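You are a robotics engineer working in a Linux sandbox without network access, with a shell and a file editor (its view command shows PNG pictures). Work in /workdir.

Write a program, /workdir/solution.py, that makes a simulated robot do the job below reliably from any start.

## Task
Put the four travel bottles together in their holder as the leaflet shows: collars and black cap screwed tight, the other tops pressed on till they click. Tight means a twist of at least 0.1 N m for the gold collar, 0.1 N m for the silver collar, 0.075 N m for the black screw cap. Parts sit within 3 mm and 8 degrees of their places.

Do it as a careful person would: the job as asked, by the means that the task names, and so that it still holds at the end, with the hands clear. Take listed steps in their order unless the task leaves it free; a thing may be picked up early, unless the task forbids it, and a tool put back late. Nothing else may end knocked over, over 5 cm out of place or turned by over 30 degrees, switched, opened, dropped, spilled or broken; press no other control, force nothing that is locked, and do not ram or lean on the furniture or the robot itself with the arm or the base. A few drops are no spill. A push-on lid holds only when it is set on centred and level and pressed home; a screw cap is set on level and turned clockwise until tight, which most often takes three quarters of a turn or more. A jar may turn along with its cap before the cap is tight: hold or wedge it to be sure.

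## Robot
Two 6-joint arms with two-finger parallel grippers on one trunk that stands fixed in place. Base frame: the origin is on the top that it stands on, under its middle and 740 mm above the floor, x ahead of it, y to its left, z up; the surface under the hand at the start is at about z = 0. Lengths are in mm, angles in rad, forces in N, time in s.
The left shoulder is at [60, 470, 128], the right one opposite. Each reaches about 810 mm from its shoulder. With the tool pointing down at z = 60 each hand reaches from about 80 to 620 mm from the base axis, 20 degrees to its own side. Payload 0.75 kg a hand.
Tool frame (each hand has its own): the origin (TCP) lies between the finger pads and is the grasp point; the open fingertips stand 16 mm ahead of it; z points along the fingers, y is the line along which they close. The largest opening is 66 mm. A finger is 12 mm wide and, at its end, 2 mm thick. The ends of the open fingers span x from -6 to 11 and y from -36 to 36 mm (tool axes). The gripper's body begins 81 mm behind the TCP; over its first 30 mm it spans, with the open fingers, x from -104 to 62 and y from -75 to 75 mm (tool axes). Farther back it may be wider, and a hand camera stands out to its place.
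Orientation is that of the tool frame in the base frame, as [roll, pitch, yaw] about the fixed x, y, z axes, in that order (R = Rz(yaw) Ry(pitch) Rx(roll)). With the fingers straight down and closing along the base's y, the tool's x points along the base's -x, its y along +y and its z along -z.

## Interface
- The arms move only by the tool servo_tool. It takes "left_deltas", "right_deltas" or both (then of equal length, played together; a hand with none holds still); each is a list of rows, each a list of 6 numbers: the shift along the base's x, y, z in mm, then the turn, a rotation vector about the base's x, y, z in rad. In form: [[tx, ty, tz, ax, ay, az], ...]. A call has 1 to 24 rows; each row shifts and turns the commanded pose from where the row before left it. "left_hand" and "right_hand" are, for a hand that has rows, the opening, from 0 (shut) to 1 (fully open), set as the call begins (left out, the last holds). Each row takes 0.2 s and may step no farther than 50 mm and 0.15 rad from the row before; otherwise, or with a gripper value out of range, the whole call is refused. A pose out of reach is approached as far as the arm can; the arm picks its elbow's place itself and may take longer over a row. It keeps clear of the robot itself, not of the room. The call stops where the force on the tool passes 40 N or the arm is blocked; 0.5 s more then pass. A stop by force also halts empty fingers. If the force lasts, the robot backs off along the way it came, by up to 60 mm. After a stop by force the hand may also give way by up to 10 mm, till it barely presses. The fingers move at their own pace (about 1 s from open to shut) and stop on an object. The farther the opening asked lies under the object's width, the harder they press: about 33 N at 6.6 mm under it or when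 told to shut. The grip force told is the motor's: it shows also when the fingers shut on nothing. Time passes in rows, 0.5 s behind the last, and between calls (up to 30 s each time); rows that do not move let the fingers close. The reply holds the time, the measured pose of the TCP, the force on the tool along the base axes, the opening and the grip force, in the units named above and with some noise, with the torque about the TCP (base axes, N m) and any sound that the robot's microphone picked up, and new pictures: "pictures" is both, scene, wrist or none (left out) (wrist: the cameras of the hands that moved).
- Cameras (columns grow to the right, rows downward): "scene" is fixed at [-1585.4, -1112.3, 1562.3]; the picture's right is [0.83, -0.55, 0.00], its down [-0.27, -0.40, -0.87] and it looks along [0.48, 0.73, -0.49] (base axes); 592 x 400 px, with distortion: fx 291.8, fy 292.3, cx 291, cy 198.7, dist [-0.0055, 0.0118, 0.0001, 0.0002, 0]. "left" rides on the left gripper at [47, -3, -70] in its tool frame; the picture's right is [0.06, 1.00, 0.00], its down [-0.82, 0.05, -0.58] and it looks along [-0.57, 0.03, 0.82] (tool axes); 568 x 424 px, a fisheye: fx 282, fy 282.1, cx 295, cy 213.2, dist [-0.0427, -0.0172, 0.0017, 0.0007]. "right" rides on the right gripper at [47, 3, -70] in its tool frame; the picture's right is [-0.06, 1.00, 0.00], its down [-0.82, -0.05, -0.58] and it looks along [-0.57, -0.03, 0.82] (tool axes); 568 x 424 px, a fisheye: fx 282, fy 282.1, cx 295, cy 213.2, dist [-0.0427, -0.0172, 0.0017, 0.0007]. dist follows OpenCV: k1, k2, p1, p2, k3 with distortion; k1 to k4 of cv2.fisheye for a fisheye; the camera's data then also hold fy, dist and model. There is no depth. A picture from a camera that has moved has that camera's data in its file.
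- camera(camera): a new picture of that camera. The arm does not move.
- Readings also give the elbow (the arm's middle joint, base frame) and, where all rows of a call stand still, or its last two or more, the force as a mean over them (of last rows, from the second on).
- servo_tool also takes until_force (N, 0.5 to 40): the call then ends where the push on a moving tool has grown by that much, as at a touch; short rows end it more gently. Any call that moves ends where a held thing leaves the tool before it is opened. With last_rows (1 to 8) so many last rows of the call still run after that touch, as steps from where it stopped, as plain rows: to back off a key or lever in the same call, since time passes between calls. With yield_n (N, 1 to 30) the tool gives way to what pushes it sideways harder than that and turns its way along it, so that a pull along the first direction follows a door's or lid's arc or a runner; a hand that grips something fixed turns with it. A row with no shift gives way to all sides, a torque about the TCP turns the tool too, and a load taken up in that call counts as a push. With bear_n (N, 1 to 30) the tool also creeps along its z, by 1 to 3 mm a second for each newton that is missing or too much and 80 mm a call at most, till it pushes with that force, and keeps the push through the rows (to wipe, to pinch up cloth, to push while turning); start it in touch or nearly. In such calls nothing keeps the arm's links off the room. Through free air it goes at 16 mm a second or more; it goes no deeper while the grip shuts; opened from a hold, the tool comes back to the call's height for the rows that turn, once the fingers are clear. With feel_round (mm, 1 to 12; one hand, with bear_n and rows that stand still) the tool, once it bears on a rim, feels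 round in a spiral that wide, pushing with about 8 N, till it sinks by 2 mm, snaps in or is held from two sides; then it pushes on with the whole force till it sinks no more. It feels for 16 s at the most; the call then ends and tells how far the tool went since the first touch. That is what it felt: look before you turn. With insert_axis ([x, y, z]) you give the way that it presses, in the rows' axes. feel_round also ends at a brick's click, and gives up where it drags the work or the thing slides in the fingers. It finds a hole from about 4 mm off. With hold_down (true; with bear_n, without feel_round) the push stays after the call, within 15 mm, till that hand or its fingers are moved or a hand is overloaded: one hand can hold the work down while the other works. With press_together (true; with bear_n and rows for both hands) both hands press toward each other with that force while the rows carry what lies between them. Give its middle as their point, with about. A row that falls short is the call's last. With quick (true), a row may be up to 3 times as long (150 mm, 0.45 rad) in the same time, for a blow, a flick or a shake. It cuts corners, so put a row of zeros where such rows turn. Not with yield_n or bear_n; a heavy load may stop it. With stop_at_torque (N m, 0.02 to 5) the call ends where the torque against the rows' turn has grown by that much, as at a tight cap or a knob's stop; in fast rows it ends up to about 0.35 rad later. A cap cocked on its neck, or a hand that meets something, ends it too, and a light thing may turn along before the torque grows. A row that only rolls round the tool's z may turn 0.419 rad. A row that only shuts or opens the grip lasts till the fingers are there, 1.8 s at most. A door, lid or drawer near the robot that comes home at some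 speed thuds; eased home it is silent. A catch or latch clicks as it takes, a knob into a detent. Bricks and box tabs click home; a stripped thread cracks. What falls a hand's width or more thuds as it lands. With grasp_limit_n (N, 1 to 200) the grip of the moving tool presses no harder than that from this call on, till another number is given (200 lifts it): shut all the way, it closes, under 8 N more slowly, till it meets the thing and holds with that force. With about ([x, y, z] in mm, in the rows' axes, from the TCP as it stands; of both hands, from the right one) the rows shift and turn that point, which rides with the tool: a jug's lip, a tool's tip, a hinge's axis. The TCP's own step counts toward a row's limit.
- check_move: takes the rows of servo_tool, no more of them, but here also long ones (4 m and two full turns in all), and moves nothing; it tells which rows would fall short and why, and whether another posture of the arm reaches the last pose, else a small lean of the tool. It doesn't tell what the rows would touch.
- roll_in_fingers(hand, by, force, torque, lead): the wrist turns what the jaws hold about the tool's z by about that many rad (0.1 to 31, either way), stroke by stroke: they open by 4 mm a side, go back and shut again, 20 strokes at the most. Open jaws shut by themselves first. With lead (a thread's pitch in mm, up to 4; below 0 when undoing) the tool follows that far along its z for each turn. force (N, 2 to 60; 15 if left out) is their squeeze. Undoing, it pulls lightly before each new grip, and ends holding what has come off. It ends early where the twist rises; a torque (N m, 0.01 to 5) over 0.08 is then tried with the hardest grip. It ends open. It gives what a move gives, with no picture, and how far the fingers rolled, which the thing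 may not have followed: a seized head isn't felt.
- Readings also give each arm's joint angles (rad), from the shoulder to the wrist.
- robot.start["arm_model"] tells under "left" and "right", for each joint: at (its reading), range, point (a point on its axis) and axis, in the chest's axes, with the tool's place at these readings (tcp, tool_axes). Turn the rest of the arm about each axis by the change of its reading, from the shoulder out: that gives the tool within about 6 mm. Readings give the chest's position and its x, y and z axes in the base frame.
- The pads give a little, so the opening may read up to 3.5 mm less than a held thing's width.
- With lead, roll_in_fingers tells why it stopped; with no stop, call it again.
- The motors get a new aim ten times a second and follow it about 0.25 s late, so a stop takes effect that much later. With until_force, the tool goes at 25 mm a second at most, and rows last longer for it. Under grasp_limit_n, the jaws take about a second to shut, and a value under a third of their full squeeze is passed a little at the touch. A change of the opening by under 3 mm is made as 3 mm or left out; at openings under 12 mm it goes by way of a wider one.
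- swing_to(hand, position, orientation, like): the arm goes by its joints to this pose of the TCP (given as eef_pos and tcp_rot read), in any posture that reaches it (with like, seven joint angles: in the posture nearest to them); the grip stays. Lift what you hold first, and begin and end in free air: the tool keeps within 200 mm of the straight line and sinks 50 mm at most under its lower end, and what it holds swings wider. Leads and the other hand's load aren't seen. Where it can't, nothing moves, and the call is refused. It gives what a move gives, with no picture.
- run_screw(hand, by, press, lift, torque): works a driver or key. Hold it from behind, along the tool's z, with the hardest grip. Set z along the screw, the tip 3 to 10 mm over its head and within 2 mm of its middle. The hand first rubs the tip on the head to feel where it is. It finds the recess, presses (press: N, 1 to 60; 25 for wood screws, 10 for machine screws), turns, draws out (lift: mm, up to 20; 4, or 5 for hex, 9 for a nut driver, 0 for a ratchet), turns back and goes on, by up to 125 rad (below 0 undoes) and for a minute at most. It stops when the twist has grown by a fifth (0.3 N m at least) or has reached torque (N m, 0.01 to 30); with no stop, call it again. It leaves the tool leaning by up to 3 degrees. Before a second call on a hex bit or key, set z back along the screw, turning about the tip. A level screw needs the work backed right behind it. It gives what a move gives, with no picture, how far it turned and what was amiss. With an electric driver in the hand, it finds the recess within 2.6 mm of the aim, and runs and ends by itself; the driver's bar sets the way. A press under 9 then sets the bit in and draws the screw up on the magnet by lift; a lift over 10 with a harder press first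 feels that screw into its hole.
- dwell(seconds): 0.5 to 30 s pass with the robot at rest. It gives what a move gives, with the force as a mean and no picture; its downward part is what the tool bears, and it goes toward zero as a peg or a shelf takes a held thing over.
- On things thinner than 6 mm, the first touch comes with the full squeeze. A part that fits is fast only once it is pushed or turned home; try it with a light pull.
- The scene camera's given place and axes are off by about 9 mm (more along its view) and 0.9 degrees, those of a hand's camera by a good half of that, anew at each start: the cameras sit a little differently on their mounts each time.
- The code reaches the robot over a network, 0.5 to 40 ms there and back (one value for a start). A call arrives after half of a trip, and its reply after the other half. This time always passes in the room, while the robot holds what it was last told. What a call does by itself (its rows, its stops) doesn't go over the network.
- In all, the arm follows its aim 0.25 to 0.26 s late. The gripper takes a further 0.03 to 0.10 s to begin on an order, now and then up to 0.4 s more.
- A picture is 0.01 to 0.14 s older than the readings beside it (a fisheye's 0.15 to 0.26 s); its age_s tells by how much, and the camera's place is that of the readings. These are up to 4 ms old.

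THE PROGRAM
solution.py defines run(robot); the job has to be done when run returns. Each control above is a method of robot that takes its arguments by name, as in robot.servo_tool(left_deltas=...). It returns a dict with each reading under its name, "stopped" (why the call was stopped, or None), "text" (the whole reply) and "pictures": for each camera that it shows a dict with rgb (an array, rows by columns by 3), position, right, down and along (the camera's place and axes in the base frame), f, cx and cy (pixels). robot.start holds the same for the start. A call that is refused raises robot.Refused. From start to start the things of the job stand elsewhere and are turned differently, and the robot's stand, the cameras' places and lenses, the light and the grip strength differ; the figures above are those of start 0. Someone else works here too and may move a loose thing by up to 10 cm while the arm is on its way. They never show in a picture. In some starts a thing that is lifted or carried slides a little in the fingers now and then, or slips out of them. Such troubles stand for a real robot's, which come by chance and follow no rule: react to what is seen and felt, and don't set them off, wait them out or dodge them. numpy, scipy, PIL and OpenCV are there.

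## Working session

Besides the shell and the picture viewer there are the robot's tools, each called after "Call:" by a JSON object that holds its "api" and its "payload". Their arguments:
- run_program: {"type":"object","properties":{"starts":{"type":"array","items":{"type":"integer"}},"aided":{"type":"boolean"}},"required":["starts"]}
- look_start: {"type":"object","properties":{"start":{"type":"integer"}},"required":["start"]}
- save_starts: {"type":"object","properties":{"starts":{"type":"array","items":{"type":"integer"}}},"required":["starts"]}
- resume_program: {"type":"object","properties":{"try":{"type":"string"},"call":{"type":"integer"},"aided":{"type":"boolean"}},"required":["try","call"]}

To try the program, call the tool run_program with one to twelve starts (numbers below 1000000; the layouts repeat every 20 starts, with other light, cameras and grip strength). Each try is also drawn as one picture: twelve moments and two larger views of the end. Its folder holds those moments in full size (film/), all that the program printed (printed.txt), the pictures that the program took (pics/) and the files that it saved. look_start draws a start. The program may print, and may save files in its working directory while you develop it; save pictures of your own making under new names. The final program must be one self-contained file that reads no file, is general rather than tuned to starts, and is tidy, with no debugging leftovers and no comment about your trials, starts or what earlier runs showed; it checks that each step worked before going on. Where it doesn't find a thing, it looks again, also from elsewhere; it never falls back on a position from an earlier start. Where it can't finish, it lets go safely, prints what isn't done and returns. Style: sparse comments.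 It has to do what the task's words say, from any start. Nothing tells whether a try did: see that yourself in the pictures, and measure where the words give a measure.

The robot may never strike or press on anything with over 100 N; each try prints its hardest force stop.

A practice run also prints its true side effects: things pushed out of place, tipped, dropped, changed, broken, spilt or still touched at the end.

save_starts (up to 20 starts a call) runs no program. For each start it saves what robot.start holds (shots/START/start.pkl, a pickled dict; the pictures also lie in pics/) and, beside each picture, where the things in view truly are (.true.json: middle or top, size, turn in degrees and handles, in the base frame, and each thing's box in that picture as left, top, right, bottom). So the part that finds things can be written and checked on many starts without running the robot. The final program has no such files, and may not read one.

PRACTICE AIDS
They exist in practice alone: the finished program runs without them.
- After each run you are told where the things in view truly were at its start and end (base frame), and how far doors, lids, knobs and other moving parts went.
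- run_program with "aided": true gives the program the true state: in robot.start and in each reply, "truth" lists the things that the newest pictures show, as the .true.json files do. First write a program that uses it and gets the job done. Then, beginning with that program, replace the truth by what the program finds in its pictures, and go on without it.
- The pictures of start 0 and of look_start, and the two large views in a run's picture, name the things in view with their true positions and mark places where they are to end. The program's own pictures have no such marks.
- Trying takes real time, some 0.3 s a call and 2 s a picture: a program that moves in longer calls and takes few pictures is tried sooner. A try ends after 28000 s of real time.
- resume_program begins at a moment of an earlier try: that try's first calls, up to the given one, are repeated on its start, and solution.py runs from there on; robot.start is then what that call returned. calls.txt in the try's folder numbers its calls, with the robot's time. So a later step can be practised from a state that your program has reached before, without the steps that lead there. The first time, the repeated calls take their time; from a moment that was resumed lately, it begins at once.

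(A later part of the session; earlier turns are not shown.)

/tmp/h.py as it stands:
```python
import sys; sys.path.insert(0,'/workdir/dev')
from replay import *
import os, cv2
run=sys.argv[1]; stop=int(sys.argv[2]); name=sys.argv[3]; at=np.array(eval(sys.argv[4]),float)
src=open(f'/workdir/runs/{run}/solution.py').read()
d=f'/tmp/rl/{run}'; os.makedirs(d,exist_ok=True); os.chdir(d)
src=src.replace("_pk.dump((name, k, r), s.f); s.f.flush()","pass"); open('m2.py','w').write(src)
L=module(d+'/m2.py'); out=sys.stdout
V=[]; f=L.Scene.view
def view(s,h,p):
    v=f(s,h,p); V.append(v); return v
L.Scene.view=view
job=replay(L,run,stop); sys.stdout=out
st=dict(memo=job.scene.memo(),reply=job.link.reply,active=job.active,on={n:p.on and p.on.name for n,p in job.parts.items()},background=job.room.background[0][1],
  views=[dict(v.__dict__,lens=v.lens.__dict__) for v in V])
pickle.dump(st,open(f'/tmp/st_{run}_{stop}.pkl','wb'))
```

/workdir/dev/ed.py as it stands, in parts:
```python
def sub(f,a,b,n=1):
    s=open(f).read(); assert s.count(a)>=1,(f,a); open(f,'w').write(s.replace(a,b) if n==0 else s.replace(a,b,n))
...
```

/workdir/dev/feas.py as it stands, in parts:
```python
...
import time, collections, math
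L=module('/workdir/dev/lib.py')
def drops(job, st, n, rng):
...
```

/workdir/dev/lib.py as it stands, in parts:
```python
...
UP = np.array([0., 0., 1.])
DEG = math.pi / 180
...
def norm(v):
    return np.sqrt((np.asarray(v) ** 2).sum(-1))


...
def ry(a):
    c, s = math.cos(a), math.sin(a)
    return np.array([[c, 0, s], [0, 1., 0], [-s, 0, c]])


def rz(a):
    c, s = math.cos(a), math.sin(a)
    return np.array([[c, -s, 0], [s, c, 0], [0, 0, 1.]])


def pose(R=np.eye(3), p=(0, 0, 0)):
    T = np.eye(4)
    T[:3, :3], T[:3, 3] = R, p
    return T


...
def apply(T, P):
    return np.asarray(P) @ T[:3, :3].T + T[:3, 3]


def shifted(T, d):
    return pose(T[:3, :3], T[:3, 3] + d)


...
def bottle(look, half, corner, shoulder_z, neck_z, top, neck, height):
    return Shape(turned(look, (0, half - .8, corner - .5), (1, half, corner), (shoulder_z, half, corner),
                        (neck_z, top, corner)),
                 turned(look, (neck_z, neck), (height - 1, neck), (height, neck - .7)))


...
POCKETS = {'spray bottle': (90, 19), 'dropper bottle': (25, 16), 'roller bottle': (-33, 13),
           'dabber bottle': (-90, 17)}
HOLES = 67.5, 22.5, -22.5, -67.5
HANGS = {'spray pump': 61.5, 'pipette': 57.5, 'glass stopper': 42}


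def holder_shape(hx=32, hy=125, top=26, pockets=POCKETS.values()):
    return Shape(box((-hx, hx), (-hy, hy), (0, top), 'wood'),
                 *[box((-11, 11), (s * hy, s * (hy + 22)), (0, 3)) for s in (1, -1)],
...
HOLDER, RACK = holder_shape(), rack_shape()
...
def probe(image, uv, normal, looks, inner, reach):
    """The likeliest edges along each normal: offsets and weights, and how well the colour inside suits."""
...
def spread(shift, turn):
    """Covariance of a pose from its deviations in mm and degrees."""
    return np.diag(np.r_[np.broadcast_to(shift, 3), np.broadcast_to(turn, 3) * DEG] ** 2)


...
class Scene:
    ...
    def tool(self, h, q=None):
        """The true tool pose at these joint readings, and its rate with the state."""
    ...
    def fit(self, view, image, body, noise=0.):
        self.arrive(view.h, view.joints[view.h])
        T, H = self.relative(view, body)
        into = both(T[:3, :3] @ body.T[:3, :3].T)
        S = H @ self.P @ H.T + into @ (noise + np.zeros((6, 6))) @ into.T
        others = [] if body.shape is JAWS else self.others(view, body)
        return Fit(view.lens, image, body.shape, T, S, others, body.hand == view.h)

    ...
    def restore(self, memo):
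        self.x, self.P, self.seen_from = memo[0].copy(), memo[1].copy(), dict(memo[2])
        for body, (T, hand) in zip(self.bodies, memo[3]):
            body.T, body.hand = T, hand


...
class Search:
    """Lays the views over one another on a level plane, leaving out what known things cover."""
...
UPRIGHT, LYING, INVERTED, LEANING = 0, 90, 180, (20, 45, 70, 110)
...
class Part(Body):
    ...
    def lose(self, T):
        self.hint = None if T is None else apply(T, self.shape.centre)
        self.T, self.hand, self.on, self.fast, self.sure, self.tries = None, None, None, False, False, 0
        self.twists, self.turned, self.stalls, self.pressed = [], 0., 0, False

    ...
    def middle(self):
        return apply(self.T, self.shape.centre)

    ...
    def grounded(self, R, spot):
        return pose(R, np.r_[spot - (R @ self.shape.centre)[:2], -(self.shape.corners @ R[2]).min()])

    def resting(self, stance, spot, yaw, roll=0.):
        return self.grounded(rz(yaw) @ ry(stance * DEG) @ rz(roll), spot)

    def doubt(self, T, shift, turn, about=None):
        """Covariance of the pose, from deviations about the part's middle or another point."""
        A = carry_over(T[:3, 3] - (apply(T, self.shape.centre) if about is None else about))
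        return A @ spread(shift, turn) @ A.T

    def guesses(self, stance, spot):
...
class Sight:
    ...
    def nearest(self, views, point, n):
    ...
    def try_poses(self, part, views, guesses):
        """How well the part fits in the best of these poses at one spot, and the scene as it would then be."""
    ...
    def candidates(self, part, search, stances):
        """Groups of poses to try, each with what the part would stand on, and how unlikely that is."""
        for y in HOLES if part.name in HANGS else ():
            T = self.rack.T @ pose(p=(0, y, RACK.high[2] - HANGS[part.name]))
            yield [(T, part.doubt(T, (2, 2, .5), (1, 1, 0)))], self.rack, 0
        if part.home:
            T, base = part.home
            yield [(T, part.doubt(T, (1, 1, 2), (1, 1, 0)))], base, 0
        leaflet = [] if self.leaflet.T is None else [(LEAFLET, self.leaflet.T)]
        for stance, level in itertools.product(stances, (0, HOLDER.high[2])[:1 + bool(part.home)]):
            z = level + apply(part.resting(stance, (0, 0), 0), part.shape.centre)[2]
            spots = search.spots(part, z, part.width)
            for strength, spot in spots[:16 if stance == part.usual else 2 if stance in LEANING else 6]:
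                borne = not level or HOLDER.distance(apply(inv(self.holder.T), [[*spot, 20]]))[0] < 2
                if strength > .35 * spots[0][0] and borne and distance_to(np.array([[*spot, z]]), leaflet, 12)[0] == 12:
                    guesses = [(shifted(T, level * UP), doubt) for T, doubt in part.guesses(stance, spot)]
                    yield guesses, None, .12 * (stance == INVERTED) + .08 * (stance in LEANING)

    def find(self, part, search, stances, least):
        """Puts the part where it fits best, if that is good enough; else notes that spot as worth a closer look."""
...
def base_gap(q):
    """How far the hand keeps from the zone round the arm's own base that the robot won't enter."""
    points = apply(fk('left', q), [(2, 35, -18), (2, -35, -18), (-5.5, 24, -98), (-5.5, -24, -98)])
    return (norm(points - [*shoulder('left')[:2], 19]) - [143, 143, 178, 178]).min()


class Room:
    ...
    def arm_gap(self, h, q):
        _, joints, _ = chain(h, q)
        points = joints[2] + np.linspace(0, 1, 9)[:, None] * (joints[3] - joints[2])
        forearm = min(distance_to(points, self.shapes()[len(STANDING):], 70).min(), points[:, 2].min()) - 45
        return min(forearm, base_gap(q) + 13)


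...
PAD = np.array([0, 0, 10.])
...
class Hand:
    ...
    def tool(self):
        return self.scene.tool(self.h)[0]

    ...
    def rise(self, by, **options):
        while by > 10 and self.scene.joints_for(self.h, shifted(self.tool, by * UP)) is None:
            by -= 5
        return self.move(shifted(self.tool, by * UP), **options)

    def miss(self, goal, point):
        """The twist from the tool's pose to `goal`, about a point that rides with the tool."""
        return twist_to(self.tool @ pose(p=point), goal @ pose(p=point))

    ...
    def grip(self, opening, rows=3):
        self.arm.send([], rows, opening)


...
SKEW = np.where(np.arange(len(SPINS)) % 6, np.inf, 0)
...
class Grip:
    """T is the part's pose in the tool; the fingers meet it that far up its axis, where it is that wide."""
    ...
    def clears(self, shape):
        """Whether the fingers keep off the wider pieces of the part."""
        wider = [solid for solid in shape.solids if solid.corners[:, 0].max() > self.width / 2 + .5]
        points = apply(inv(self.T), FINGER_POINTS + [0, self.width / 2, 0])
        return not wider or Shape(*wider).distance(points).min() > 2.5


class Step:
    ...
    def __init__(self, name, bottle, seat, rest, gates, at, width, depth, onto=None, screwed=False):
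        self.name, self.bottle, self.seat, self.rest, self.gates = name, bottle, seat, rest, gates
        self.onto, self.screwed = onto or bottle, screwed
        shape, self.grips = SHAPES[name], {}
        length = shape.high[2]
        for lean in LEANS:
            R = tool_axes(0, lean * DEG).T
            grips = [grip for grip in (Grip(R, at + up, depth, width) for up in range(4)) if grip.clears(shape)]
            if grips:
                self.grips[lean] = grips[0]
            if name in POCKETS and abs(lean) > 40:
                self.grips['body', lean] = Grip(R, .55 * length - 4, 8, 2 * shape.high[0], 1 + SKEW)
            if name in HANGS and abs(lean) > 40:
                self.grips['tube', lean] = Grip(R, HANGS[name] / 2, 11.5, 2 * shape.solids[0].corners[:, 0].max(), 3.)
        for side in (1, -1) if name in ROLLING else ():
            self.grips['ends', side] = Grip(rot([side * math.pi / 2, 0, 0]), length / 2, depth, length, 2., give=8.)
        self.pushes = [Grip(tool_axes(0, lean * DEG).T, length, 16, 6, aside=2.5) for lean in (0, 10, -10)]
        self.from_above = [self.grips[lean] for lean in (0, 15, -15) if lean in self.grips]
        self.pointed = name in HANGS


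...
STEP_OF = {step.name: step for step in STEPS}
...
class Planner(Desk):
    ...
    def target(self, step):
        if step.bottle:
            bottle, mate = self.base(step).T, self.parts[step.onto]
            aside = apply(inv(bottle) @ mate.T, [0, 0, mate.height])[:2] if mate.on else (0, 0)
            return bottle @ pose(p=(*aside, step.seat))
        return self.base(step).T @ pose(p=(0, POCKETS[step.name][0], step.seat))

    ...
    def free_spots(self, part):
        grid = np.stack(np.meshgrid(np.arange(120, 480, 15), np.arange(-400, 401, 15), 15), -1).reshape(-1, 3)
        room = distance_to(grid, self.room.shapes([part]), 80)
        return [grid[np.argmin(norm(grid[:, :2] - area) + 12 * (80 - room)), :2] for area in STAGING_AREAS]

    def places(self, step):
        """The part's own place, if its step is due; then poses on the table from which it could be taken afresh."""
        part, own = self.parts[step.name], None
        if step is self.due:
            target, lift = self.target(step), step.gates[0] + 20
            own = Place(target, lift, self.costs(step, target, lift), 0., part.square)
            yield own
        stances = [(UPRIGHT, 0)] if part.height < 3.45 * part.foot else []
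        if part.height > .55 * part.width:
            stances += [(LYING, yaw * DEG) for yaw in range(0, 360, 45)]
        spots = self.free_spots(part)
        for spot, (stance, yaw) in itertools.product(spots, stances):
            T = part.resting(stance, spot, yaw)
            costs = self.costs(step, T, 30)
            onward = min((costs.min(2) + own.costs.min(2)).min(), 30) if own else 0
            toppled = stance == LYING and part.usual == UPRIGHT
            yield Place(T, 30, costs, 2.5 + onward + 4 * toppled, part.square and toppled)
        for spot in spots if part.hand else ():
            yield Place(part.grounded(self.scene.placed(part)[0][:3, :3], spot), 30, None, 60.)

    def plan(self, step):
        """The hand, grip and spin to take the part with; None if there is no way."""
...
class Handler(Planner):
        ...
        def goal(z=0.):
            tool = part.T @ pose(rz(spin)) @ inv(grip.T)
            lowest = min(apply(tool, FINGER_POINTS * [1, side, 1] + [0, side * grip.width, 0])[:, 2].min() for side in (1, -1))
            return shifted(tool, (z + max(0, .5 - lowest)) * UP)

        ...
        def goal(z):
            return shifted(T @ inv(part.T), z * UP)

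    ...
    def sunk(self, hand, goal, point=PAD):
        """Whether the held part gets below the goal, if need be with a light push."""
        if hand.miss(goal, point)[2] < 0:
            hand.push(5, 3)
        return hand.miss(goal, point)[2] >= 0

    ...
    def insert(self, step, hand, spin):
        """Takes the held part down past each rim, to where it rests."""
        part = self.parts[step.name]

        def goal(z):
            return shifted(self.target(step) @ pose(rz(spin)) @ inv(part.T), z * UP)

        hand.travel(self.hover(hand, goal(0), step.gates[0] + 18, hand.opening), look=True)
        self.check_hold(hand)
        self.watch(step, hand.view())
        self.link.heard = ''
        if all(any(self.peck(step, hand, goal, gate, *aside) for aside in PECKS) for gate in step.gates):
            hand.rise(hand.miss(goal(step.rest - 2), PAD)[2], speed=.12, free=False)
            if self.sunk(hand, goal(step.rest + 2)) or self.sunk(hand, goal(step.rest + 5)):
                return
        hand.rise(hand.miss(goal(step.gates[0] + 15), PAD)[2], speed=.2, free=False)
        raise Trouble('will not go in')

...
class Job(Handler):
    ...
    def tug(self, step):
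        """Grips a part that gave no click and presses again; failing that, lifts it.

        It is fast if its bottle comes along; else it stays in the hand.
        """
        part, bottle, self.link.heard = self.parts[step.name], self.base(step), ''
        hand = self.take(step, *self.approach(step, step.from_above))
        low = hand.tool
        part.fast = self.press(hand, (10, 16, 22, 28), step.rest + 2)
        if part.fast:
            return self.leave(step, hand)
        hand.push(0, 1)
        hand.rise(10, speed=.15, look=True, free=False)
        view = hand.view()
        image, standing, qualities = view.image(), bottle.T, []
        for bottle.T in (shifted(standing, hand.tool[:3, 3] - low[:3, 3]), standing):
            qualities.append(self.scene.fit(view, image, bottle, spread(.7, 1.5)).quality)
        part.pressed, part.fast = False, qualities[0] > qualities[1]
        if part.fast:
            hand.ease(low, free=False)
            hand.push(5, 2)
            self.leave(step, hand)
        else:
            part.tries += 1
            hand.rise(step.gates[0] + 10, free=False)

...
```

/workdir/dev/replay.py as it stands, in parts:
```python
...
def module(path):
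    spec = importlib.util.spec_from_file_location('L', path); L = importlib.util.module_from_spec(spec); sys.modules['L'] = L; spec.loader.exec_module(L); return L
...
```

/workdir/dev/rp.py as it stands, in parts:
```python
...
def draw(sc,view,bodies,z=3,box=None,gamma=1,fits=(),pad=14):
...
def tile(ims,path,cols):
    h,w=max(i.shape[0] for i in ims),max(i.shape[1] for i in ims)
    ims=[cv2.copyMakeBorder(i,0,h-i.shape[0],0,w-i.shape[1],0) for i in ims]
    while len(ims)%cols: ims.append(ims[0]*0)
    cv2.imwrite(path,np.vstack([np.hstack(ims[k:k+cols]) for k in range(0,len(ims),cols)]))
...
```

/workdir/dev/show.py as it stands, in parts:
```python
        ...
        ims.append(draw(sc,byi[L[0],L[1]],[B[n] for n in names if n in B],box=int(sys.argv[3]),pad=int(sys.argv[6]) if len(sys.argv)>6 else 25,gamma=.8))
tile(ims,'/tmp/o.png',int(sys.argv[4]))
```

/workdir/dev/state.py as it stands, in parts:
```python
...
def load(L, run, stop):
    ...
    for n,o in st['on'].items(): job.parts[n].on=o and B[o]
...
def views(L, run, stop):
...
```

```bash
cd /workdir && python - <<'E'
import sys,pickle,re; sys.path.insert(0,'dev')
from replay import module
import numpy as np
A=module('/tmp/lib_032.py'); B=module('/workdir/dev/lib.py')
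P=pickle.load(open('runs/030_start1/probe.pkl','rb')); lines=[l for l in open('runs/030_start1/printed.txt') if ' bg ' in l]
for (path,text),l in zip(P,lines):
    q=path[-1]; m=re.search(r'short by [\d.]+ mm',text)
    print(l[:l.index('bg')],'old %.0f new %.0f'%(A.base_gap(q),B.base_gap(q)), l[l.index('gap'):l.index('[')], 'OK' if 'every row' in text else ('body ' if 'body' in text else 'other ')+re.search(r'row \d+',text).group(0))
E
grep -A6 "black screw cap take" runs/032_start141/out.txt | head -12 | cut -c1-150; grep -h -A3 "black screw cap take" runs/0{28,27,24,23}_start{1,21,41,61,81}/out.txt 2>/dev/null | grep -E "take|body" | cut -c1-150 | head -20
```

```text
0 -125 165  old -12 new -13 gap 12  body row 17
0 -125 180  old -3 new -10 gap 20  body row 19
0 -125 195  old 6 new -4 gap 12  OK
0 -110 165  old -20 new -19 gap 12  body row 17
0 -110 180  old -10 new -14 gap 18  body row 18
0 -110 195  old 0 new -8 gap 20  body row 20
0 -90 195  old -10 new -14 gap 11  body row 18
0 75 15  old -19 new -17 gap 4  body row 18
0 90 0  old -21 new -18 gap 2  body row 17
0 90 15  old -10 new -11 gap 20  body row 19
0 110 0  old -10 new -12 gap 20  body row 18
0 110 15  old 0 new -5 gap 20  body row 20
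0 125 0  old -3 new -7 gap 20  body row 20
0 125 15  old 6 new -2 gap 20  OK
0 140 0  old 3 new -4 gap 2  OK
0 ('ends', 1) 285  old -8 new -4 gap 5  OK
0 ('ends', 1) 300  old 1 new 2 gap 20  OK
0 ('ends', -1) 90  old -19 new -13 gap 4  body row 19
0 ('ends', -1) 105  old -8 new -7 gap 20  OK
0 ('ends', -1) 120  old 1 new -1 gap 20  OK
1 -110 345  old -20 new -17 gap 2  body row 18
1 -90 0  old -18 new -15 gap 7  body row 18
1 -90 345  old -7 new -7 gap 20  body row 19
1 -75 0  old -8 new -9 gap 20  body row 19
1 -75 345  old 2 new -2 gap 20  OK
1 -60 0  old -1 new -4 gap 20  body row 20
1 -60 345  old 8 new 2 gap 20  OK
1 -52 0  old 3 new -2 gap 20  OK
1 -52 345  old 11 new 3 gap 16  OK
1 -45 0  old 6 new 0 gap 11  OK
1 -45 345  old 12 new 4 gap 5  OK
1 52 165  old 11 new 2 gap 5  OK
1 52 180  old 3 new -4 gap 13  OK
1 52 195  old -5 new -7 gap 5  body row 20
1 60 165  old 8 new -0 gap 20  OK
1 60 180  old -1 new -6 gap 20  body row 20
1 60 195  old -10 new -10 gap 20  body row 18
1 75 165  old 2 new -5 gap 20  body row 20
1 75 180  old -8 new -11 gap 16  body row 18
1 75 195  old -19 new -16 gap 9  body row 17
1 90 165  old -7 new -10 gap 15  body row 19
1 ('ends', 1) 60  old 1 new -1 gap 20  OK
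1 ('ends', 1) 75  old -8 new -7 gap 20  OK
1 ('ends', 1) 90  old -19 new -13 gap 4  body row 19
1 ('ends', -1) 240  old 1 new 2 gap 20  OK
1 ('ends', -1) 255  old -8 new -4 gap 5  OK
[614 1322s] black screw cap take right -125 [120 -337 z11 tilt90] (125 -336 z0 yaw-167 tilt90)
[621 1344s] INJECT drop black screw cap 0.00 [ 124. -334.   53.]
[623 1348s] TROUBLE Blocked('stopped on the way') F[-2 -1 -3] M[ 0.1  -0.14 -0.14] op 0.0 21N
[648 1416s] restock [] [150 -397 z11 tilt90] 0.84 (154 -395 z-5 yaw98 tilt90)
[648 1416s]   end? [-0.99 -0.14]
[650 1434s]   end: [-0.99 -0.13]
[650 1434s] TROUBLE Lost('no way to grip it') F[1 2 4] M[-0.08  0.08 -0.07] op 65.5 0N
```

```bash
cd /workdir && sed -n '/spray pump take/,$p' runs/032_start149/out.txt | grep -v "unseen\|^  File\|^    [a-z~^][a-z~^]*[ .~(:^]" | cut -c1-190 | head -40; echo; sed -n '/INJECT drop gold/,$p' runs/032_start148/out.txt | cut -c1-190 | head -14
```

```text
[228 590s] spray pump take left -45 [346 -152 z9 tilt0] (350 -153 z8 yaw-90 tilt0)
[235 607s] INJECT drop spray pump 0.13 [ 337. -131.  197.]
   TEXT 236 heard: thud
[237 611s] TROUBLE Blocked('stopped on the way') F[  6 -10   3] M[0.18 0.1  0.04] op 0.0 18N
[263 685s] restock ['spray pump (148 -247 z-9 yaw-119 tilt83)'] [347 -197 z8 tilt1] 0.77 (148 -247 z-9 yaw-119 tilt83)
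[263 685s] spray pump take right -45 [347 -197 z8 tilt1] (148 -247 z-9 yaw-119 tilt83)
[272 714s] TROUBLE Trouble('missed') F[-2  0 -5] M[ 0.01 -0.18  0.07] op 30.0 0N
[273 716s] spray pump take right -45 [347 -197 z8 tilt1] (148 -247 z-9 yaw-119 tilt83)
[279 730s] TROUBLE Trouble('missed') F[-1 -2 -5] M[ 0.21 -0.01 -0.05] op 30.0 0N
[280 732s] spray pump take right -45 [347 -197 z7 tilt1] (148 -247 z-9 yaw-119 tilt83)
[287 748s] TROUBLE Trouble('missed') F[ 0  0 -5] M[ 0.09 -0.12 -0.09] op 19.8 0N
[288 750s] spray pump take right -45 [347 -197 z7 tilt1] (148 -247 z-9 yaw-119 tilt83)
[291 760s] TROUBLE Lost('not where it was') F[0 1 3] M[-0.07  0.14 -0.06] op 19.8 0N
[319 865s]   NOT found spray pump 0.47 False (148 -247 z-9 yaw-119 tilt83)
[319 865s] TROUBLE Trouble('not found') F[2 0 2] M[-0.09  0.06  0.12] op 66.0 0N
[349 1004s]   NOT found spray pump 0.55 False (148 -247 z-9 yaw-119 tilt83)
[349 1004s] TROUBLE Trouble('not found') F[2 3 4] M[-0.11 -0.05  0.12] op 66.0 0N
[352 1038s]   found spray pump 0.73 [378 -116 z9 tilt90] (148 -247 z-9 yaw-119 tilt83)
[352 1038s] spray pump take right ('tube', 110) [378 -116 z9 tilt90] (148 -247 z-9 yaw-119 tilt83)
[354 1050s] TROUBLE Lost('not where it was') F[1 2 4] M[-0.14  0.01  0.04] op 21.2 0N
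[385 1157s]   found spray pump 0.67 [346 -197 z8 tilt1] (148 -247 z-9 yaw-119 tilt83)
[385 1157s] spray pump take right -45 [346 -197 z8 tilt1] (148 -247 z-9 yaw-119 tilt83)
[396 1199s] TROUBLE Trouble('missed') F[-1  0 -7] M[ 0.12 -0.04  0.08] op 30.0 0N
[397 1200s] FAILED spray pump
Traceback (most recent call last):
<run_path>.Trouble: missed
[397 1200s] INJECT go on
[399 1207s] pipette take right -30 [347 -197 z13 tilt1] (349 -199 z12 yaw-90 tilt0)
[401 1212s] TROUBLE Lost('not where it was') F[1 1 3] M[-0.03  0.11 -0.06] op 26.0 0N
[403 1216s]   found pipette 0.73 [347 -196 z12 tilt1] (349 -199 z12 yaw-90 tilt0)
[403 1216s] pipette take right -30 [347 -196 z12 tilt1] (349 -199 z12 yaw-90 tilt0)
[405 1223s] TROUBLE Lost('not where it was') F[1 2 4] M[-0.16  0.04  0.06] op 26.0 0N
[407 1229s]   found pipette 0.78 [347 -196 z12 tilt1] (349 -199 z12 yaw-90 tilt0)
[407 1229s] pipette take right -30 [347 -196 z12 tilt1] (349 -199 z12 yaw-90 tilt0)
[409 1236s] TROUBLE Lost('not where it was') F[2 2 3] M[-0.05  0.05  0.05] op 26.0 0N
[411 1241s]   found pipette 0.75 [347 -197 z12 tilt1] (349 -199 z12 yaw-90 tilt0)
[411 1241s] pipette take right -30 [347 -197 z12 tilt1] (349 -199 z12 yaw-90 tilt0)
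[414 1251s] TROUBLE Lost('not where it was') F[2 1 6] M[-0.1   0.11 -0.05] op 26.0 0N

[346 834s] INJECT drop gold collar 0.69 [318.  59. 157.]
[348 839s] TROUBLE Blocked('stopped on the way') F[-5  8 -3] M[-0.08 -0.09  0.06] op 0.0 26N
[374 912s] restock ['gold collar (315 60 z134 yaw48 tilt1)'] [342 63 z14 tilt180] 0.91 (315 60 z134 yaw48 tilt1)
[374 912s] TROUBLE Lost('no way to grip it') F[ 4 -5  5] M[ 0.12 -0.08 -0.11] op 65.9 0N
[376 924s]   found gold collar 0.83 [341 63 z14 tilt180] (315 60 z134 yaw48 tilt1)
[376 924s] TROUBLE Lost('no way to grip it') F[-7 10 -3] M[0.01 0.08 0.11] op 65.9 0N
[378 930s]   found gold collar 0.82 [342 63 z14 tilt180] (315 60 z134 yaw48 tilt1)
[378 930s] TROUBLE Lost('no way to grip it') F[  8 -11   2] M[ 0.11  0.02 -0.15] op 65.9 0N
[380 936s]   found gold collar 0.76 [345 64 z1 tilt31] (315 60 z134 yaw48 tilt1)
[380 936s] gold collar take left -30 [345 64 z1 tilt31] (315 60 z134 yaw48 tilt1)
[386 950s] TROUBLE Trouble('missed') F[ 1 -1 -6] M[-0.13 -0.09 -0.05] op 45.1 0N
[387 952s] gold collar take left 15 [341 65 z7 tilt31] (340 48 z0 yaw147 tilt180)
[389 960s]     unseen ['gold collar'] ['(340 48 z0 yaw147 tilt180)']
[390 962s]     unseen ['spray pump', 'gold collar'] ['(290 59 z20 yaw-61 tilt0)', '(340 48 z0 yaw147 tilt180)']
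```

```bash
cd /workdir && sed -n '28,76p' runs/032_start157/out.txt | grep -v "unseen" | cut -c1-170; for r in 141 142; do echo == $r; grep -B3 -A14 "left the tool" runs/032_start$r/out.txt | grep -v unseen | head -24 | cut -c1-170; done; (python /tmp/h.py 032_start149 263 x 0 > /dev/null 2>&1; python /tmp/h.py 032_start146 711 x 0 >/dev/null 2>&1) &
```

```text
[235 589s]   left  [-0.3  0.2 -0.1] (242 160 z20 yaw-150 tilt0) (241 160 z8 yaw-90 tilt0)
[235 589s] pipette take right 15 [292 -201 z13 tilt0] (300 -197 z12 yaw-90 tilt0)
[244 609s] INJECT drop pipette 0.75 [277.  27. 190.]
   MOVED 245 red bulb [352.0, 13.0, 9.0] [361.0, 1.0, 9.0] -141.0 -54.0 88
   TEXT 245 heard: thud
[246 612s] TROUBLE Blocked('stopped on the way') F[ -3 -10  -2] M[-0.12  0.11  0.15] op 0.0 26N
[272 686s]   STALE red bulb [345.   7.   9.] (361 1 z-1 yaw-54 tilt88)
[272 686s] restock [] [279 -18 z7 tilt90] 0.70 (283 -9 z-6 yaw-142 tilt85)
[272 686s] gold collar take right 0 [325 -71 z-0 tilt0] (332 -67 z0 yaw40 tilt0)
[278 713s] INJECT drop gold collar 0.51 [309. -97. 293.]
   TEXT 279 heard: thud
[280 716s] TROUBLE Blocked('stopped on the way') F[4 7 3] M[-0.13  0.01 -0.16] op 0.0 23N
[304 784s] restock [] [279 -18 z7 tilt90] 0.82 (283 -9 z-6 yaw-142 tilt85)
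[304 784s] pipette take right ('tube', -60) [279 -18 z7 tilt90] (283 -9 z-6 yaw-142 tilt85)
[311 806s]     in hand off [-5.6 -0.  10. ] 4deg [361 103 z25 tilt85] (365 108 z16 yaw-23 tilt85)
[317 814s]   set down [360 91 z7 tilt90] (364 100 z-7 yaw-16 tilt85)
[317 814s] pipette take right -60 [360 91 z7 tilt90] (364 100 z-7 yaw-16 tilt85)
[327 834s]     in hand off [1.6 0.1 3.5] 1deg [234 91 z90 tilt1] (239 94 z83 yaw149 tilt4)
[328 836s]     in hand off [1.5 0.1 3.3] 1deg [236 93 z82 tilt1] (241 96 z75 yaw149 tilt4)
[334 846s] TROUBLE Trouble('will not go in') F[ 1  0 -6] M[ 0.16 -0.07 -0.08] op 6.8 33N
   MOVED 335 red bulb [361.0, 1.0, 9.0] [356.0, 11.0, 9.0] -54.0 -63.0 88
   STOP 335 servo_tool stopped in row 6 (right hand): the held thing left the tool; the commanded pose is now the measured one
   TEXT 335 heard: thud
[335 851s] TROUBLE Blocked('stopped on the way') F[-1 -1  0] M[ 0.1  -0.14 -0.03] op 0.0 26N
[361 924s]   STALE red bulb [356.  -3.   9.] (354 13 z-3 yaw-66 tilt88)
[395 1163s]   NOT found pipette 0.54 False (378 2 z-8 yaw-56 tilt85)
[395 1163s] restock ['pipette (378 2 z-8 yaw-56 tilt85)'] None 0.54 (378 2 z-8 yaw-56 tilt85)
[397 1203s]   found pipette 0.83 [371 -2 z7 tilt90] (378 2 z-8 yaw-56 tilt85)
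[397 1203s] pipette take left ('tube', 110) [371 -2 z7 tilt90] (378 2 z-8 yaw-56 tilt85)
[411 1242s]   set down [255 306 z7 tilt90] (257 310 z-8 yaw141 tilt85)
[411 1242s] pipette take left -60 [255 306 z7 tilt90] (257 310 z-8 yaw141 tilt85)
[419 1265s]     in hand off [ 1.4 -0.1  2.2] 2deg [234 90 z93 tilt2] (237 94 z93 yaw-31 tilt5)
[420 1266s]     in hand off [ 1.1 -0.2  2.5] 2deg [232 91 z81 tilt0] (236 95 z81 yaw-31 tilt4)
[431 1281s]   left  [-0.2  0.   0.9] (239 96 z18 yaw-25 tilt0) (240 95 z8 yaw0 tilt0)
[431 1281s]   end? [ 1.   -0.07]
[432 1286s]   end: [ 1.   -0.07]
[432 1286s] roller ball take left 90 [198 -83 z7 tilt90] (205 -81 z0 yaw-2 tilt90)
[447 1316s]   set down [365 110 z7 tilt90] (369 114 z-3 yaw0 tilt90)
[447 1316s] roller ball take left 60 [365 110 z7 tilt90] (369 114 z-3 yaw0 tilt90)
[463 1344s]   press False F[-1  2  5] M[ 0.12 -0.02 -0.04] op 12.2 33N
[466 1349s]   left  [-0.   0.1  0.9] (240 37 z75 yaw-29 tilt0) (240 37 z8 yaw-89 tilt0)
[466 1349s] roller ball click [234 34 z75 tilt0] (240 37 z75 yaw-29 tilt0)
   TEXT 472 heard: snap
[472 1361s]   press True F[ 2  1 18] M[0.02 0.01 0.12] op 6.8 1N
[474 1363s]   left FAST [-0.1 -0.  -0.1] (240 37 z74 yaw-27 tilt0) (240 37 z8 yaw-89 tilt0)
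== 141
[219 569s] dabber bottle take left -45 [210 305 z16 tilt90] (208 307 z0 yaw-135 tilt90)
[233 600s]   left  [-0.3 -0.4 -0. ] (290 -21 z8 yaw0 tilt0) None
[233 600s] spray pump take left -45 [349 -156 z9 tilt1] (350 -153 z8 yaw-90 tilt0)
   STOP 241 servo_tool stopped in row 5 (left hand): the held thing left the tool; the commanded pose is now the measured one
[241 614s] TROUBLE Trouble('not in the fingers') F[-3  9 -2] M[-0.17  0.07 -0.03] op 0.0 19N
[267 688s] restock [] [348 -155 z9 tilt1] 0.91 (350 -152 z8 yaw-84 tilt0)
[267 688s] spray pump take left -45 [348 -155 z9 tilt1] (350 -152 z8 yaw-84 tilt0)
[291 733s]   left  [-0.2  0.2  0.3] (289 161 z20 yaw53 tilt0) (290 160 z8 yaw180 tilt0)
[291 733s] pipette take right -30 [348 -201 z13 tilt1] (350 -198 z12 yaw-90 tilt0)
[314 775s]   left  [-0.1 -0.1  0.3] (291 95 z18 yaw15 tilt0) (290 95 z8 yaw-180 tilt0)
[314 775s]   end? [0.11 0.99]
[316 783s]   end: [0.12 0.99]
[316 783s] roller ball take left -60 [256 -169 z7 tilt90] (259 -166 z0 yaw84 tilt90)
[326 808s]     in hand off [2.3 0.1 1.9] 0deg [289 35 z101 tilt0] (289 38 z101 yaw-165 tilt0)
--
[720 1640s]   press False F[ 0 -3 17] M[-0.01 -0.05  0.02] op 10.8 27N
[723 1644s] spray head tug False (289 162 z120 yaw-171 tilt4) (289 161 z29 yaw-180 tilt1)
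   STOP 724 servo_tool stopped in row 6 (left hand): the held thing left the tool; the commanded pose is now the measured one
[724 1647s] TROUBLE Blocked('stopped on the way') F[-1 -3  1] M[ 0.13  0.03 -0.02] op 0.0 20N
[750 1730s]   found spray head 0.74 [211 -8 z7 tilt90] (207 -4 z9 yaw-174 tilt85)
[750 1730s] restock ['spray bottle (220 57 z0 yaw82 tilt90)', 'gold collar (213 23 z-3 yaw168 tilt90)', 'spray pump (216 40 z6 yaw168 tilt90)'] [211 -8 z7 tilt90] 0.74 (2
[750 1730s] spray head take right 60 [211 -8 z7 tilt90] (207 -4 z9 yaw-174 tilt85)
[762 1762s]     in hand off [ 0.3 -0.1 -1. ] 11deg [288 159 z126 tilt11] (280 154 z124 yaw11 tilt6)
[763 1764s]     in hand off [ 1.  -0.1 -2.2] 11deg [294 156 z117 tilt0] (287 154 z118 yaw11 tilt5)
== 142
[60 176s] spray bottle take left 0 [183 138 z-0 tilt0] (187 140 z0 yaw172 tilt0)
[72 201s]   left  [ 0.  -0.6 -0. ] (240 109 z8 yaw90 tilt0) None
[72 201s] dropper bottle take left -15 [118 -8 z0 tilt0] (123 -6 z0 yaw22 tilt0)
   STOP 79 servo_tool stopped in row 10 (left hand): the held thing left the tool; the commanded pose is now the measured one
[79 218s] INJECT drop dropper bottle 0.25 [217.  80. 210.]
[81 222s] TROUBLE Blocked('stopped on the way') F[ 1 -3  1] M[ 0.16 -0.03  0.  ] op 0.0 26N
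[105 289s] restock [] [140 33 z15 tilt90] 0.79 (145 35 z0 yaw-162 tilt90)
[105 289s] dropper bottle take left ('body', -90) [140 33 z15 tilt90] (145 35 z0 yaw-162 tilt90)
[119 330s]   set down [179 261 z15 tilt90] (183 263 z0 yaw-135 tilt90)
[119 330s] dropper bottle take left -45 [179 261 z15 tilt90] (183 263 z0 yaw-135 tilt90)
[137 362s]   left  [-0.3 -0.1 -0. ] (240 45 z8 yaw-1 tilt0) None
[137 362s] roller bottle take left 0 [373 292 z-0 tilt0] (375 295 z0 yaw6 tilt0)
[143 375s] INJECT drop roller bottle 0.00 [374. 292. 118.]
[145 379s] TROUBLE Blocked('stopped on the way') F[-1  1 -1] M[-0.02 -0.11  0.  ] op 0.0 25N
[170 458s]   found roller bottle 0.81 [332 249 z11 tilt90] (337 252 z0 yaw-58 tilt90)
[170 458s] restock [] [332 249 z11 tilt90] 0.81 (337 252 z0 yaw-58 tilt90)
[170 458s] roller bottle take left -60 [332 249 z11 tilt90] (337 252 z0 yaw-58 tilt90)
[185 508s]   left  [-0.7  0.1  0. ] (240 -13 z8 yaw-90 tilt0) None
```

```bash
cd /workdir && cat src/b_shapes.py | sed -n 1,105p; grep -ho "([-0-9]* [-0-9]* z[-0-9]* yaw[-0-9]* tilt\(7[0-9]\|8[0-9]\|9[1-9]\|1[0-7][0-9]\))" runs/032_*/out.txt | wc -l; grep -h "take\|set down" runs/032_*/out.txt | grep -E "take .*tilt([1-8][0-9]|9[1-9]|1[0-9][0-9])\)" | sed -E 's/^\[[^]]*\] ([a-z ]+) take.*tilt([0-9]+)\)/\1 \2/' | sort | uniq -c
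```

```text
# ---------------------------------------------------------------- shapes

# Colours relative to the table's grey: hue and its spread (degrees), saturation range, brightness range.
LOOKS = {
    'blue': (227, 22, .25, 2, .12, 9), 'green': (132, 35, .25, 2, .10, 9), 'orange': (22, 7, .54, 2, .25, 9),
    'magenta': (342, 12, .45, 2, .25, 9), 'red': (4, 10, .48, 2, .25, 9), 'gold': (52, 11, .25, 2, .15, 9),
    'pink': (348, 18, .25, 2, .35, 9), 'wood': (35, 10, .25, .72, .30, 9), 'black': (0, 999, -1, .35, -1, .72),
    'white': (0, 999, -1, .22, .62, 9), 'silver': (0, 999, -1, .30, .12, 9)}
LOOK_NAMES = list(LOOKS)
LOOK_TABLE = np.array(list(LOOKS.values()), np.float32)
OUTLINE, CREASE, FOOT, RIM = range(4)


def edge_points(a, b, n1, n2, kind, look, slop):
    """Rows of: point, tangent, the two face normals, length, kind of edge, look, and how far off it may lie."""
    length = norm(b - a)
    n = max(1, round(length / 1.5))
    rest = np.r_[(b - a) / length, n1, n2, length / n, kind, LOOK_NAMES.index(look), slop]
    return np.c_[a + np.outer((np.arange(n) + .5) / n, b - a), np.tile(rest, (n, 1))]


class Solid:
    """A convex piece. Without a look it only hides and obstructs."""

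    def __init__(self, points, look=None, slop=.1):
        points = np.array(points, float)
        hull = ConvexHull(points)
        self.planes = np.unique(hull.equations.round(4), axis=0)
        self.corners = points[hull.vertices]
        self.centre = (points.min(0) + points.max(0)) / 2
        self.radius = norm(points - self.centre).max()
        self.edges = []
        normals = hull.equations[:, :3]
        for i, k in np.argwhere(hull.neighbors > np.arange(len(normals))[:, None]) if look else ():
            n1, n2 = sorted((normals[i], normals[hull.neighbors[i, k]]), key=lambda n: -n[2])
            if n1 @ n2 < .9999:
                a, b = points[np.delete(hull.simplices[i], k)]
                kind = OUTLINE if look != 'wood' else CREASE if n1[2] > .9 else FOOT
                self.edges.append(edge_points(a, b, n1, n2, kind, look, slop + .3 * (kind == FOOT)))


class Shape:
    def __init__(self, *solids, rims=()):
        self.solids = solids
        self.edges = np.vstack([np.zeros((0, 16))] + [e for s in solids for e in s.edges] + list(rims))
        self.corners = np.vstack([s.corners for s in solids])
        self.low, self.high = self.corners.min(0), self.corners.max(0)
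        self.centre = (self.low + self.high) / 2
        self.radius = norm(self.corners - self.centre).max()

    def distance(self, points):
        return np.min([(points @ s.planes[:, :3].T + s.planes[:, 3]).max(1) for s in self.solids], 0)


def ring(z, half, corner=None, n=24):
    corner = half if corner is None else corner
    angle = (np.arange(n) + .5) * 2 * math.pi / n
    around = np.c_[np.cos(angle), np.sin(angle)]
    return np.c_[np.sign(around) * (half - corner) + around * corner * 1.004, np.full(n, z)]


def turned(look, *rings, n=24, slop=.2):
    return Solid(np.vstack([ring(*r, n=n) for r in rings]), look, slop)


def box(x, y, z, look=None):
    return Solid([(a, b, c) for a in x for b in y for c in z], look)


def opening(points, normal, look, slop=.3):
    points = np.array(points, float)
    return np.vstack([edge_points(a, b, normal, points.mean(0) - (a + b) / 2, RIM, look, slop)
                      for a, b in zip(points, np.roll(points, 1, 0))])


def square(y, half, z):
    return [(-half, y - half, z), (half, y - half, z), (half, y + half, z), (-half, y + half, z)]


def bottle(look, half, corner, shoulder_z, neck_z, top, neck, height):
    return Shape(turned(look, (0, half - .8, corner - .5), (1, half, corner), (shoulder_z, half, corner),
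                        (neck_z, top, corner)),
                 turned(look, (neck_z, neck), (height - 1, neck), (height, neck - .7)))


def finger(side):
    frame = [(-1, 0, 16), (8.8, 0, 16), (-1, 1.5, 16), (8.8, 1.8, 16), (-26, 6.8, -52), (-26, 27, -52), (-21, 24, -36),
             (26, 6.8, -51), (26, 27, -51), (19, 24, -35), (-23, 7.4, -58), (24, 7.4, -58), (-23, 27, -58), (24, 27, -58)]
    return Shape(Solid(np.array(frame) * [1, side, 1]), box((-18.5, 18.5), (7.4 * side, 27.5 * side), (-82, -55)))


# Finger edges that the hand's own camera sees against the background: both ends, and the way out of the finger.
JAW_EDGES = np.array([
    [-1.1, -.06, 15.6, -24.06, 6.34, -47.37, -1, 0, 0], [0, -.07, 15.92, 7.5, -.02, 16.02, 0, -1, 1],
    [8.85, 1.97, 15.6, 17.01, 20.2, -25.61, 1, 1, 0], [-18.08, 7.61, -56.62, -18.69, 7.87, -61.58, -1, 0, 0],
    [6.02, 7.43, -55.71, 14.02, 7.49, -55.7, 0, 0, 1], [10.74, 4.55, -42.96, 15.1, 7.09, -48.26, -1, 0, -1]])


def open_jaws(edges):
    rims = []
    for side in (1, -1):
        for a, b, outward in edges.reshape(-1, 3, 3) * [1, side, 1]:
            apart = np.array([0, side * STROKE / 2, 0])
            rims.append(edge_points(a + apart, b + apart, np.array([1, -side, -1]), outward, RIM, 'black', 0))
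    return Shape(box((-1, 1), (-1, 1), (-91, -89)), rims=rims)
81
      1 dabber bottle 82
      1 dropper bottle 11
      1 gold collar 180
      4 pipette 85
     30 red bulb 88
      3 silver collar 180
      1 spray bottle 46
      1 spray head 52
      1 spray head 54
      2 spray head 55
      1 spray head 85
      6 spray pump 83
```

```bash
cd /workdir && python - <<'E'
import sys; sys.path.insert(0,'dev')
from ed import *
sub('src/f_room.py','base_gap(q) + 13','base_gap(q) + 18')
sub('src/b_things.py',"""HANGS = {'spray pump': 61.5, 'pipette': 57.5, 'glass stopper': 42}
""","""HANGS = {'spray pump': 61.5, 'pipette': 57.5, 'glass stopper': 42}
# How many degrees a flange props a lying part up; how far a soft part gives in the grip.
PROPPED = {'spray pump': 7, 'pipette': 5}
GIVE = {'red bulb': 7}
""")
sub('src/d_sight.py',"""        return self.grounded(rz(yaw) @ ry(stance * DEG) @ rz(roll), spot)
""","""        slope = stance - PROPPED.get(self.name, 0) * (stance == LYING)
        return self.grounded(rz(yaw) @ ry(slope * DEG) @ rz(roll), spot)
""")
sub('src/d_sight.py',"""        for y in HOLES if part.name in HANGS else ():
            T = self.rack.T @ pose(p=(0, y, RACK.high[2] - HANGS[part.name]))
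            yield [(T, part.doubt(T, (2, 2, .5), (1, 1, 0)))], self.rack, 0
        if part.home:
            T, base = part.home
            yield [(T, part.doubt(T, (1, 1, 2), (1, 1, 0)))], base, 0
""","""        for y in HOLES if part.name in HANGS else ():
            T = self.rack.T @ pose(p=(0, y, RACK.high[2] - HANGS[part.name]))
            if all(norm(other.T[:2, 3] - T[:2, 3]) > 15 for other in self.parts.values() if other.on is self.rack):
                yield [(T, part.doubt(T, (2, 2, .5), (1, 1, 0)))], self.rack, 0
        if part.home:
            T, base = part.home
            yield [(T, part.doubt(T, (1, 1, 2), (1, 1, 0)))], base, 0
            tipped = [T @ pose(rz(yaw * DEG) @ ry(50 * DEG), -2 * UP) for yaw in range(0, 360, 30)]
            yield [(T, part.doubt(T, 2, 10)) for T in tipped], None, .04
""")
sub('src/i_plan.py',"""(Grip(R, at + up, depth, width) for up in range(4)) if grip.clears(shape)]
            if grips:
                self.grips[lean] = grips[0]
            if name in POCKETS and abs(lean) > 40:
                self.grips['body', lean] = Grip(R, .55 * length - 4, 8, 2 * shape.high[0], 1 + SKEW)
""","""(Grip(R, at + up, depth, width, give=GIVE.get(name, 4)) for up in range(4)) if grip.clears(shape)]
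            if grips:
                self.grips[lean] = grips[0]
            if name in POCKETS and abs(lean) > 40:
                across_corners = math.sqrt(2) * shape.corners[:, :2].sum(1).max()
                self.grips['faces', lean] = Grip(R, .55 * length - 4, 8, 2 * shape.high[0], 1 + SKEW)
                self.grips['corners', lean] = Grip(R, .55 * length - 4, 8, across_corners, 3 + np.roll(SKEW, 3))
""")
sub('src/i_plan.py',"""        stances = [(UPRIGHT, 0)] if part.height < 3.45 * part.foot else []
        if part.height > .55 * part.width:
            stances += [(LYING, yaw * DEG) for yaw in range(0, 360, 45)]
        spots = self.free_spots(part)
        for spot, (stance, yaw) in itertools.product(spots, stances):
            T = part.resting(stance, spot, yaw)
""","""        stances = [(UPRIGHT, 0, 0)] if part.height < 3.45 * part.foot else []
        if part.height > .55 * part.width:
            stances += itertools.product([LYING], range(0, 360, 45), (0, 45)[:1 + part.square])
        spots = self.free_spots(part)
        for spot, (stance, yaw, roll) in itertools.product(spots, stances):
            T = part.resting(stance, spot, yaw * DEG, roll * DEG)
""")
sub('src/i_plan.py',"2.5 + onward + 4 * toppled, part.square","2.5 + onward + 4 * toppled + 2 * (roll > 0), part.square")
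sub('src/j_handle.py',"""            if self.sunk(hand, goal(step.rest + 2)) or self.sunk(hand, goal(step.rest + 5)):
                return
""","""            sunk = self.sunk(hand, goal(step.rest + 2)) or self.sunk(hand, goal(step.rest + 5))
            past_rim = hand.miss(goal(step.gates[-1]), PAD)
            if sunk and norm(past_rim[:2]) < past_rim[2] + 2.8:
                return
""")
sub('src/k_job.py',"""        hand.rise(10, speed=.15, look=True, free=False)
        view = hand.view()
        image, standing, qualities = view.image(), bottle.T, []
        for bottle.T in (shifted(standing, hand.tool[:3, 3] - low[:3, 3]), standing):
            qualities.append(self.scene.fit(view, image, bottle, spread(.7, 1.5)).quality)
        part.pressed, part.fast = False, qualities[0] > qualities[1]
""","""        hand.rise(14, speed=.15, look=True, free=False)
        view = hand.view()
        image, standing, qualities = view.image(), bottle.T, []
        for share in (1, .6, 0):
            bottle.T = shifted(standing, share * (hand.tool[:3, 3] - low[:3, 3]))
            qualities.append(self.scene.fit(view, image, bottle, spread(.7, 1.5)).quality)
        part.pressed, part.fast = False, max(qualities) > qualities[-1]
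""")
E
python build.py dev/m_job.py; ls -la /tmp/st_032*; cat > /tmp/t2.py <<'E'
import sys,time; sys.path.insert(0,'/workdir/dev')
from state import *
L=module('/workdir/dev/lib.py')
def test(run,stop,name,lo,hi):
    job=load(L,run,stop); V=[v for v in views(L,run,stop) if lo<=v.idx<=hi]; p=job.parts[name]; st=L.STEP_OF[name]; p.lose(None); job.due=st
    p.home=L.shifted(job.target(st),st.rest*L.UP),job.base(st)
    S=L.Search(job.scene,V); t=time.time()
    for g,on,pen in job.sight.candidates(p,S,p.stances):
        s,m=job.sight.try_poses(p,V,g)
        if s>.45:
            T=m[3][job.scene.bodies.index(p)][0]; print('  %.2f'%s,pen,L.apply(T,p.shape.centre).round(),T[:3,2].round(2))
    print(name,job.sight.find(p,S,p.stances,.7),p.T is not None and (p.middle.round(),p.T[:3,2].round(2)),'%.0fs'%(time.time()-t))
    if p.T is not None:
        g=job.plan(st); print(g and (g[0],[k for k,v in st.grips.items() if v is g[1]]))
test('032_start149',263,'spray pump',238,263)
test('032_start146',711,'spray head',681,711)
E
python /tmp/t2.py
```

```text
-rw-r--r-- 1 agent agent 118787900 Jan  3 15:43 /tmp/st_032_start149_263.pkl
  0.49 0.0 [ -49. -566.    7.] [0.97 0.19 0.12]
  0.52 0.0 [ 155. -255.    7.] [ 0.81 -0.57  0.12]
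  0.46 0.08 [ -41. -535.   34.] [-0.17  0.48  0.86]
  0.47 0.08 [ -41. -545.   27.] [0.75 0.5  0.43]
  0.58 0.08 [ -46. -559.   14.] [0.8  0.45 0.4 ]
  0.55 0.08 [ -44. -554.   18.] [ 0.45 -0.6  -0.67]
spray pump False False 23sTraceback (most recent call last):
  File "/tmp/t2.py", line 16, in <module>
    test('032_start146',711,'spray head',681,711)
    ~~~~^^^^^^^^^^^^^^^^^^^^^^^^^^^^^^^^^^^^^^^^^
  File "/tmp/t2.py", line 5, in test
    job=load(L,run,stop); V=[v for v in views(L,run,stop) if lo<=v.idx<=hi]; p=job.parts[name]; st=L.STEP_OF[name]; p.lose(None); job.due=st
  File "/workdir/dev/state.py", line 14, in load
    st=pickle.load(open(f'/tmp/st_{run}_{stop}.pkl','rb')); job=L.Job(Tape(run,0))
                   ~~~~^^^^^^^^^^^^^^^^^^^^^^^^^^^^^^^^^^
FileNotFoundError: [Errno 2] No such file or directory: '/tmp/st_032_start146_711.pkl'
```

```bash
cd /workdir && cat > /tmp/t3.py <<'E'
import sys,time; sys.path.insert(0,'/workdir/dev')
from state import *
from rp import draw, tile
L=module('/workdir/dev/lib.py')
run,stop,name,lo,hi='032_start149',263,'spray pump',238,263
job=load(L,run,stop); V=[v for v in views(L,run,stop) if lo<=v.idx<=hi]; p=job.parts[name]; st=L.STEP_OF[name]; p.lose(None)
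S=L.Search(job.scene,V)
print([(round(float(a),2),b) for a,b in S.spots(p,7,p.width)[:10]])
near=job.sight.nearest(V,np.array([146,-247,7.]),4)
best=(0,)
for spot in ((146,-247),(155,-255),(136,-240),(130,-235)):
    s,m=job.sight.try_poses(p,V,list(p.guesses(90,np.array(spot,float))))
    if m: T=m[3][job.scene.bodies.index(p)][0]; print(spot,'%.2f'%s,L.apply(T,p.shape.centre).round(),T[:3,2].round(2)); best=max(best,(s,m),key=lambda r:r[0])
job.scene.restore(best[1])
tile([draw(job.scene,v,[p],box=420,pad=30) for v in near],'/tmp/o.png',4)
E
rm -f /tmp/o.png; python /tmp/t3.py
```

```text
[(0.6, array([ -45., -564.], dtype=float32)), (0.58, array([-45., 549.], dtype=float32)), (0.49, array([ 165., -258.], dtype=float32)), (0.47, array([ 141., -543.], dtype=float32)), (0.43, array([141., 543.], dtype=float32)), (0.42, array([-30., 399.], dtype=float32)), (0.32, array([ 651., -564.], dtype=float32)), (0.3, array([ -33., -408.], dtype=float32)), (0.29, array([ 159., -570.], dtype=float32)), (0.24, array([354.,  96.], dtype=float32))]
(146, -247) 0.79 [ 144. -247.    7.] [ 0.85 -0.51  0.12]
(155, -255) 0.76 [ 145. -247.    7.] [ 0.85 -0.5   0.12]
(136, -240) 0.64 [ 138. -243.    7.] [ 0.85 -0.51  0.12]
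(130, -235) 0.59 [ 130. -239.    7.] [ 0.83 -0.54  0.12]
```

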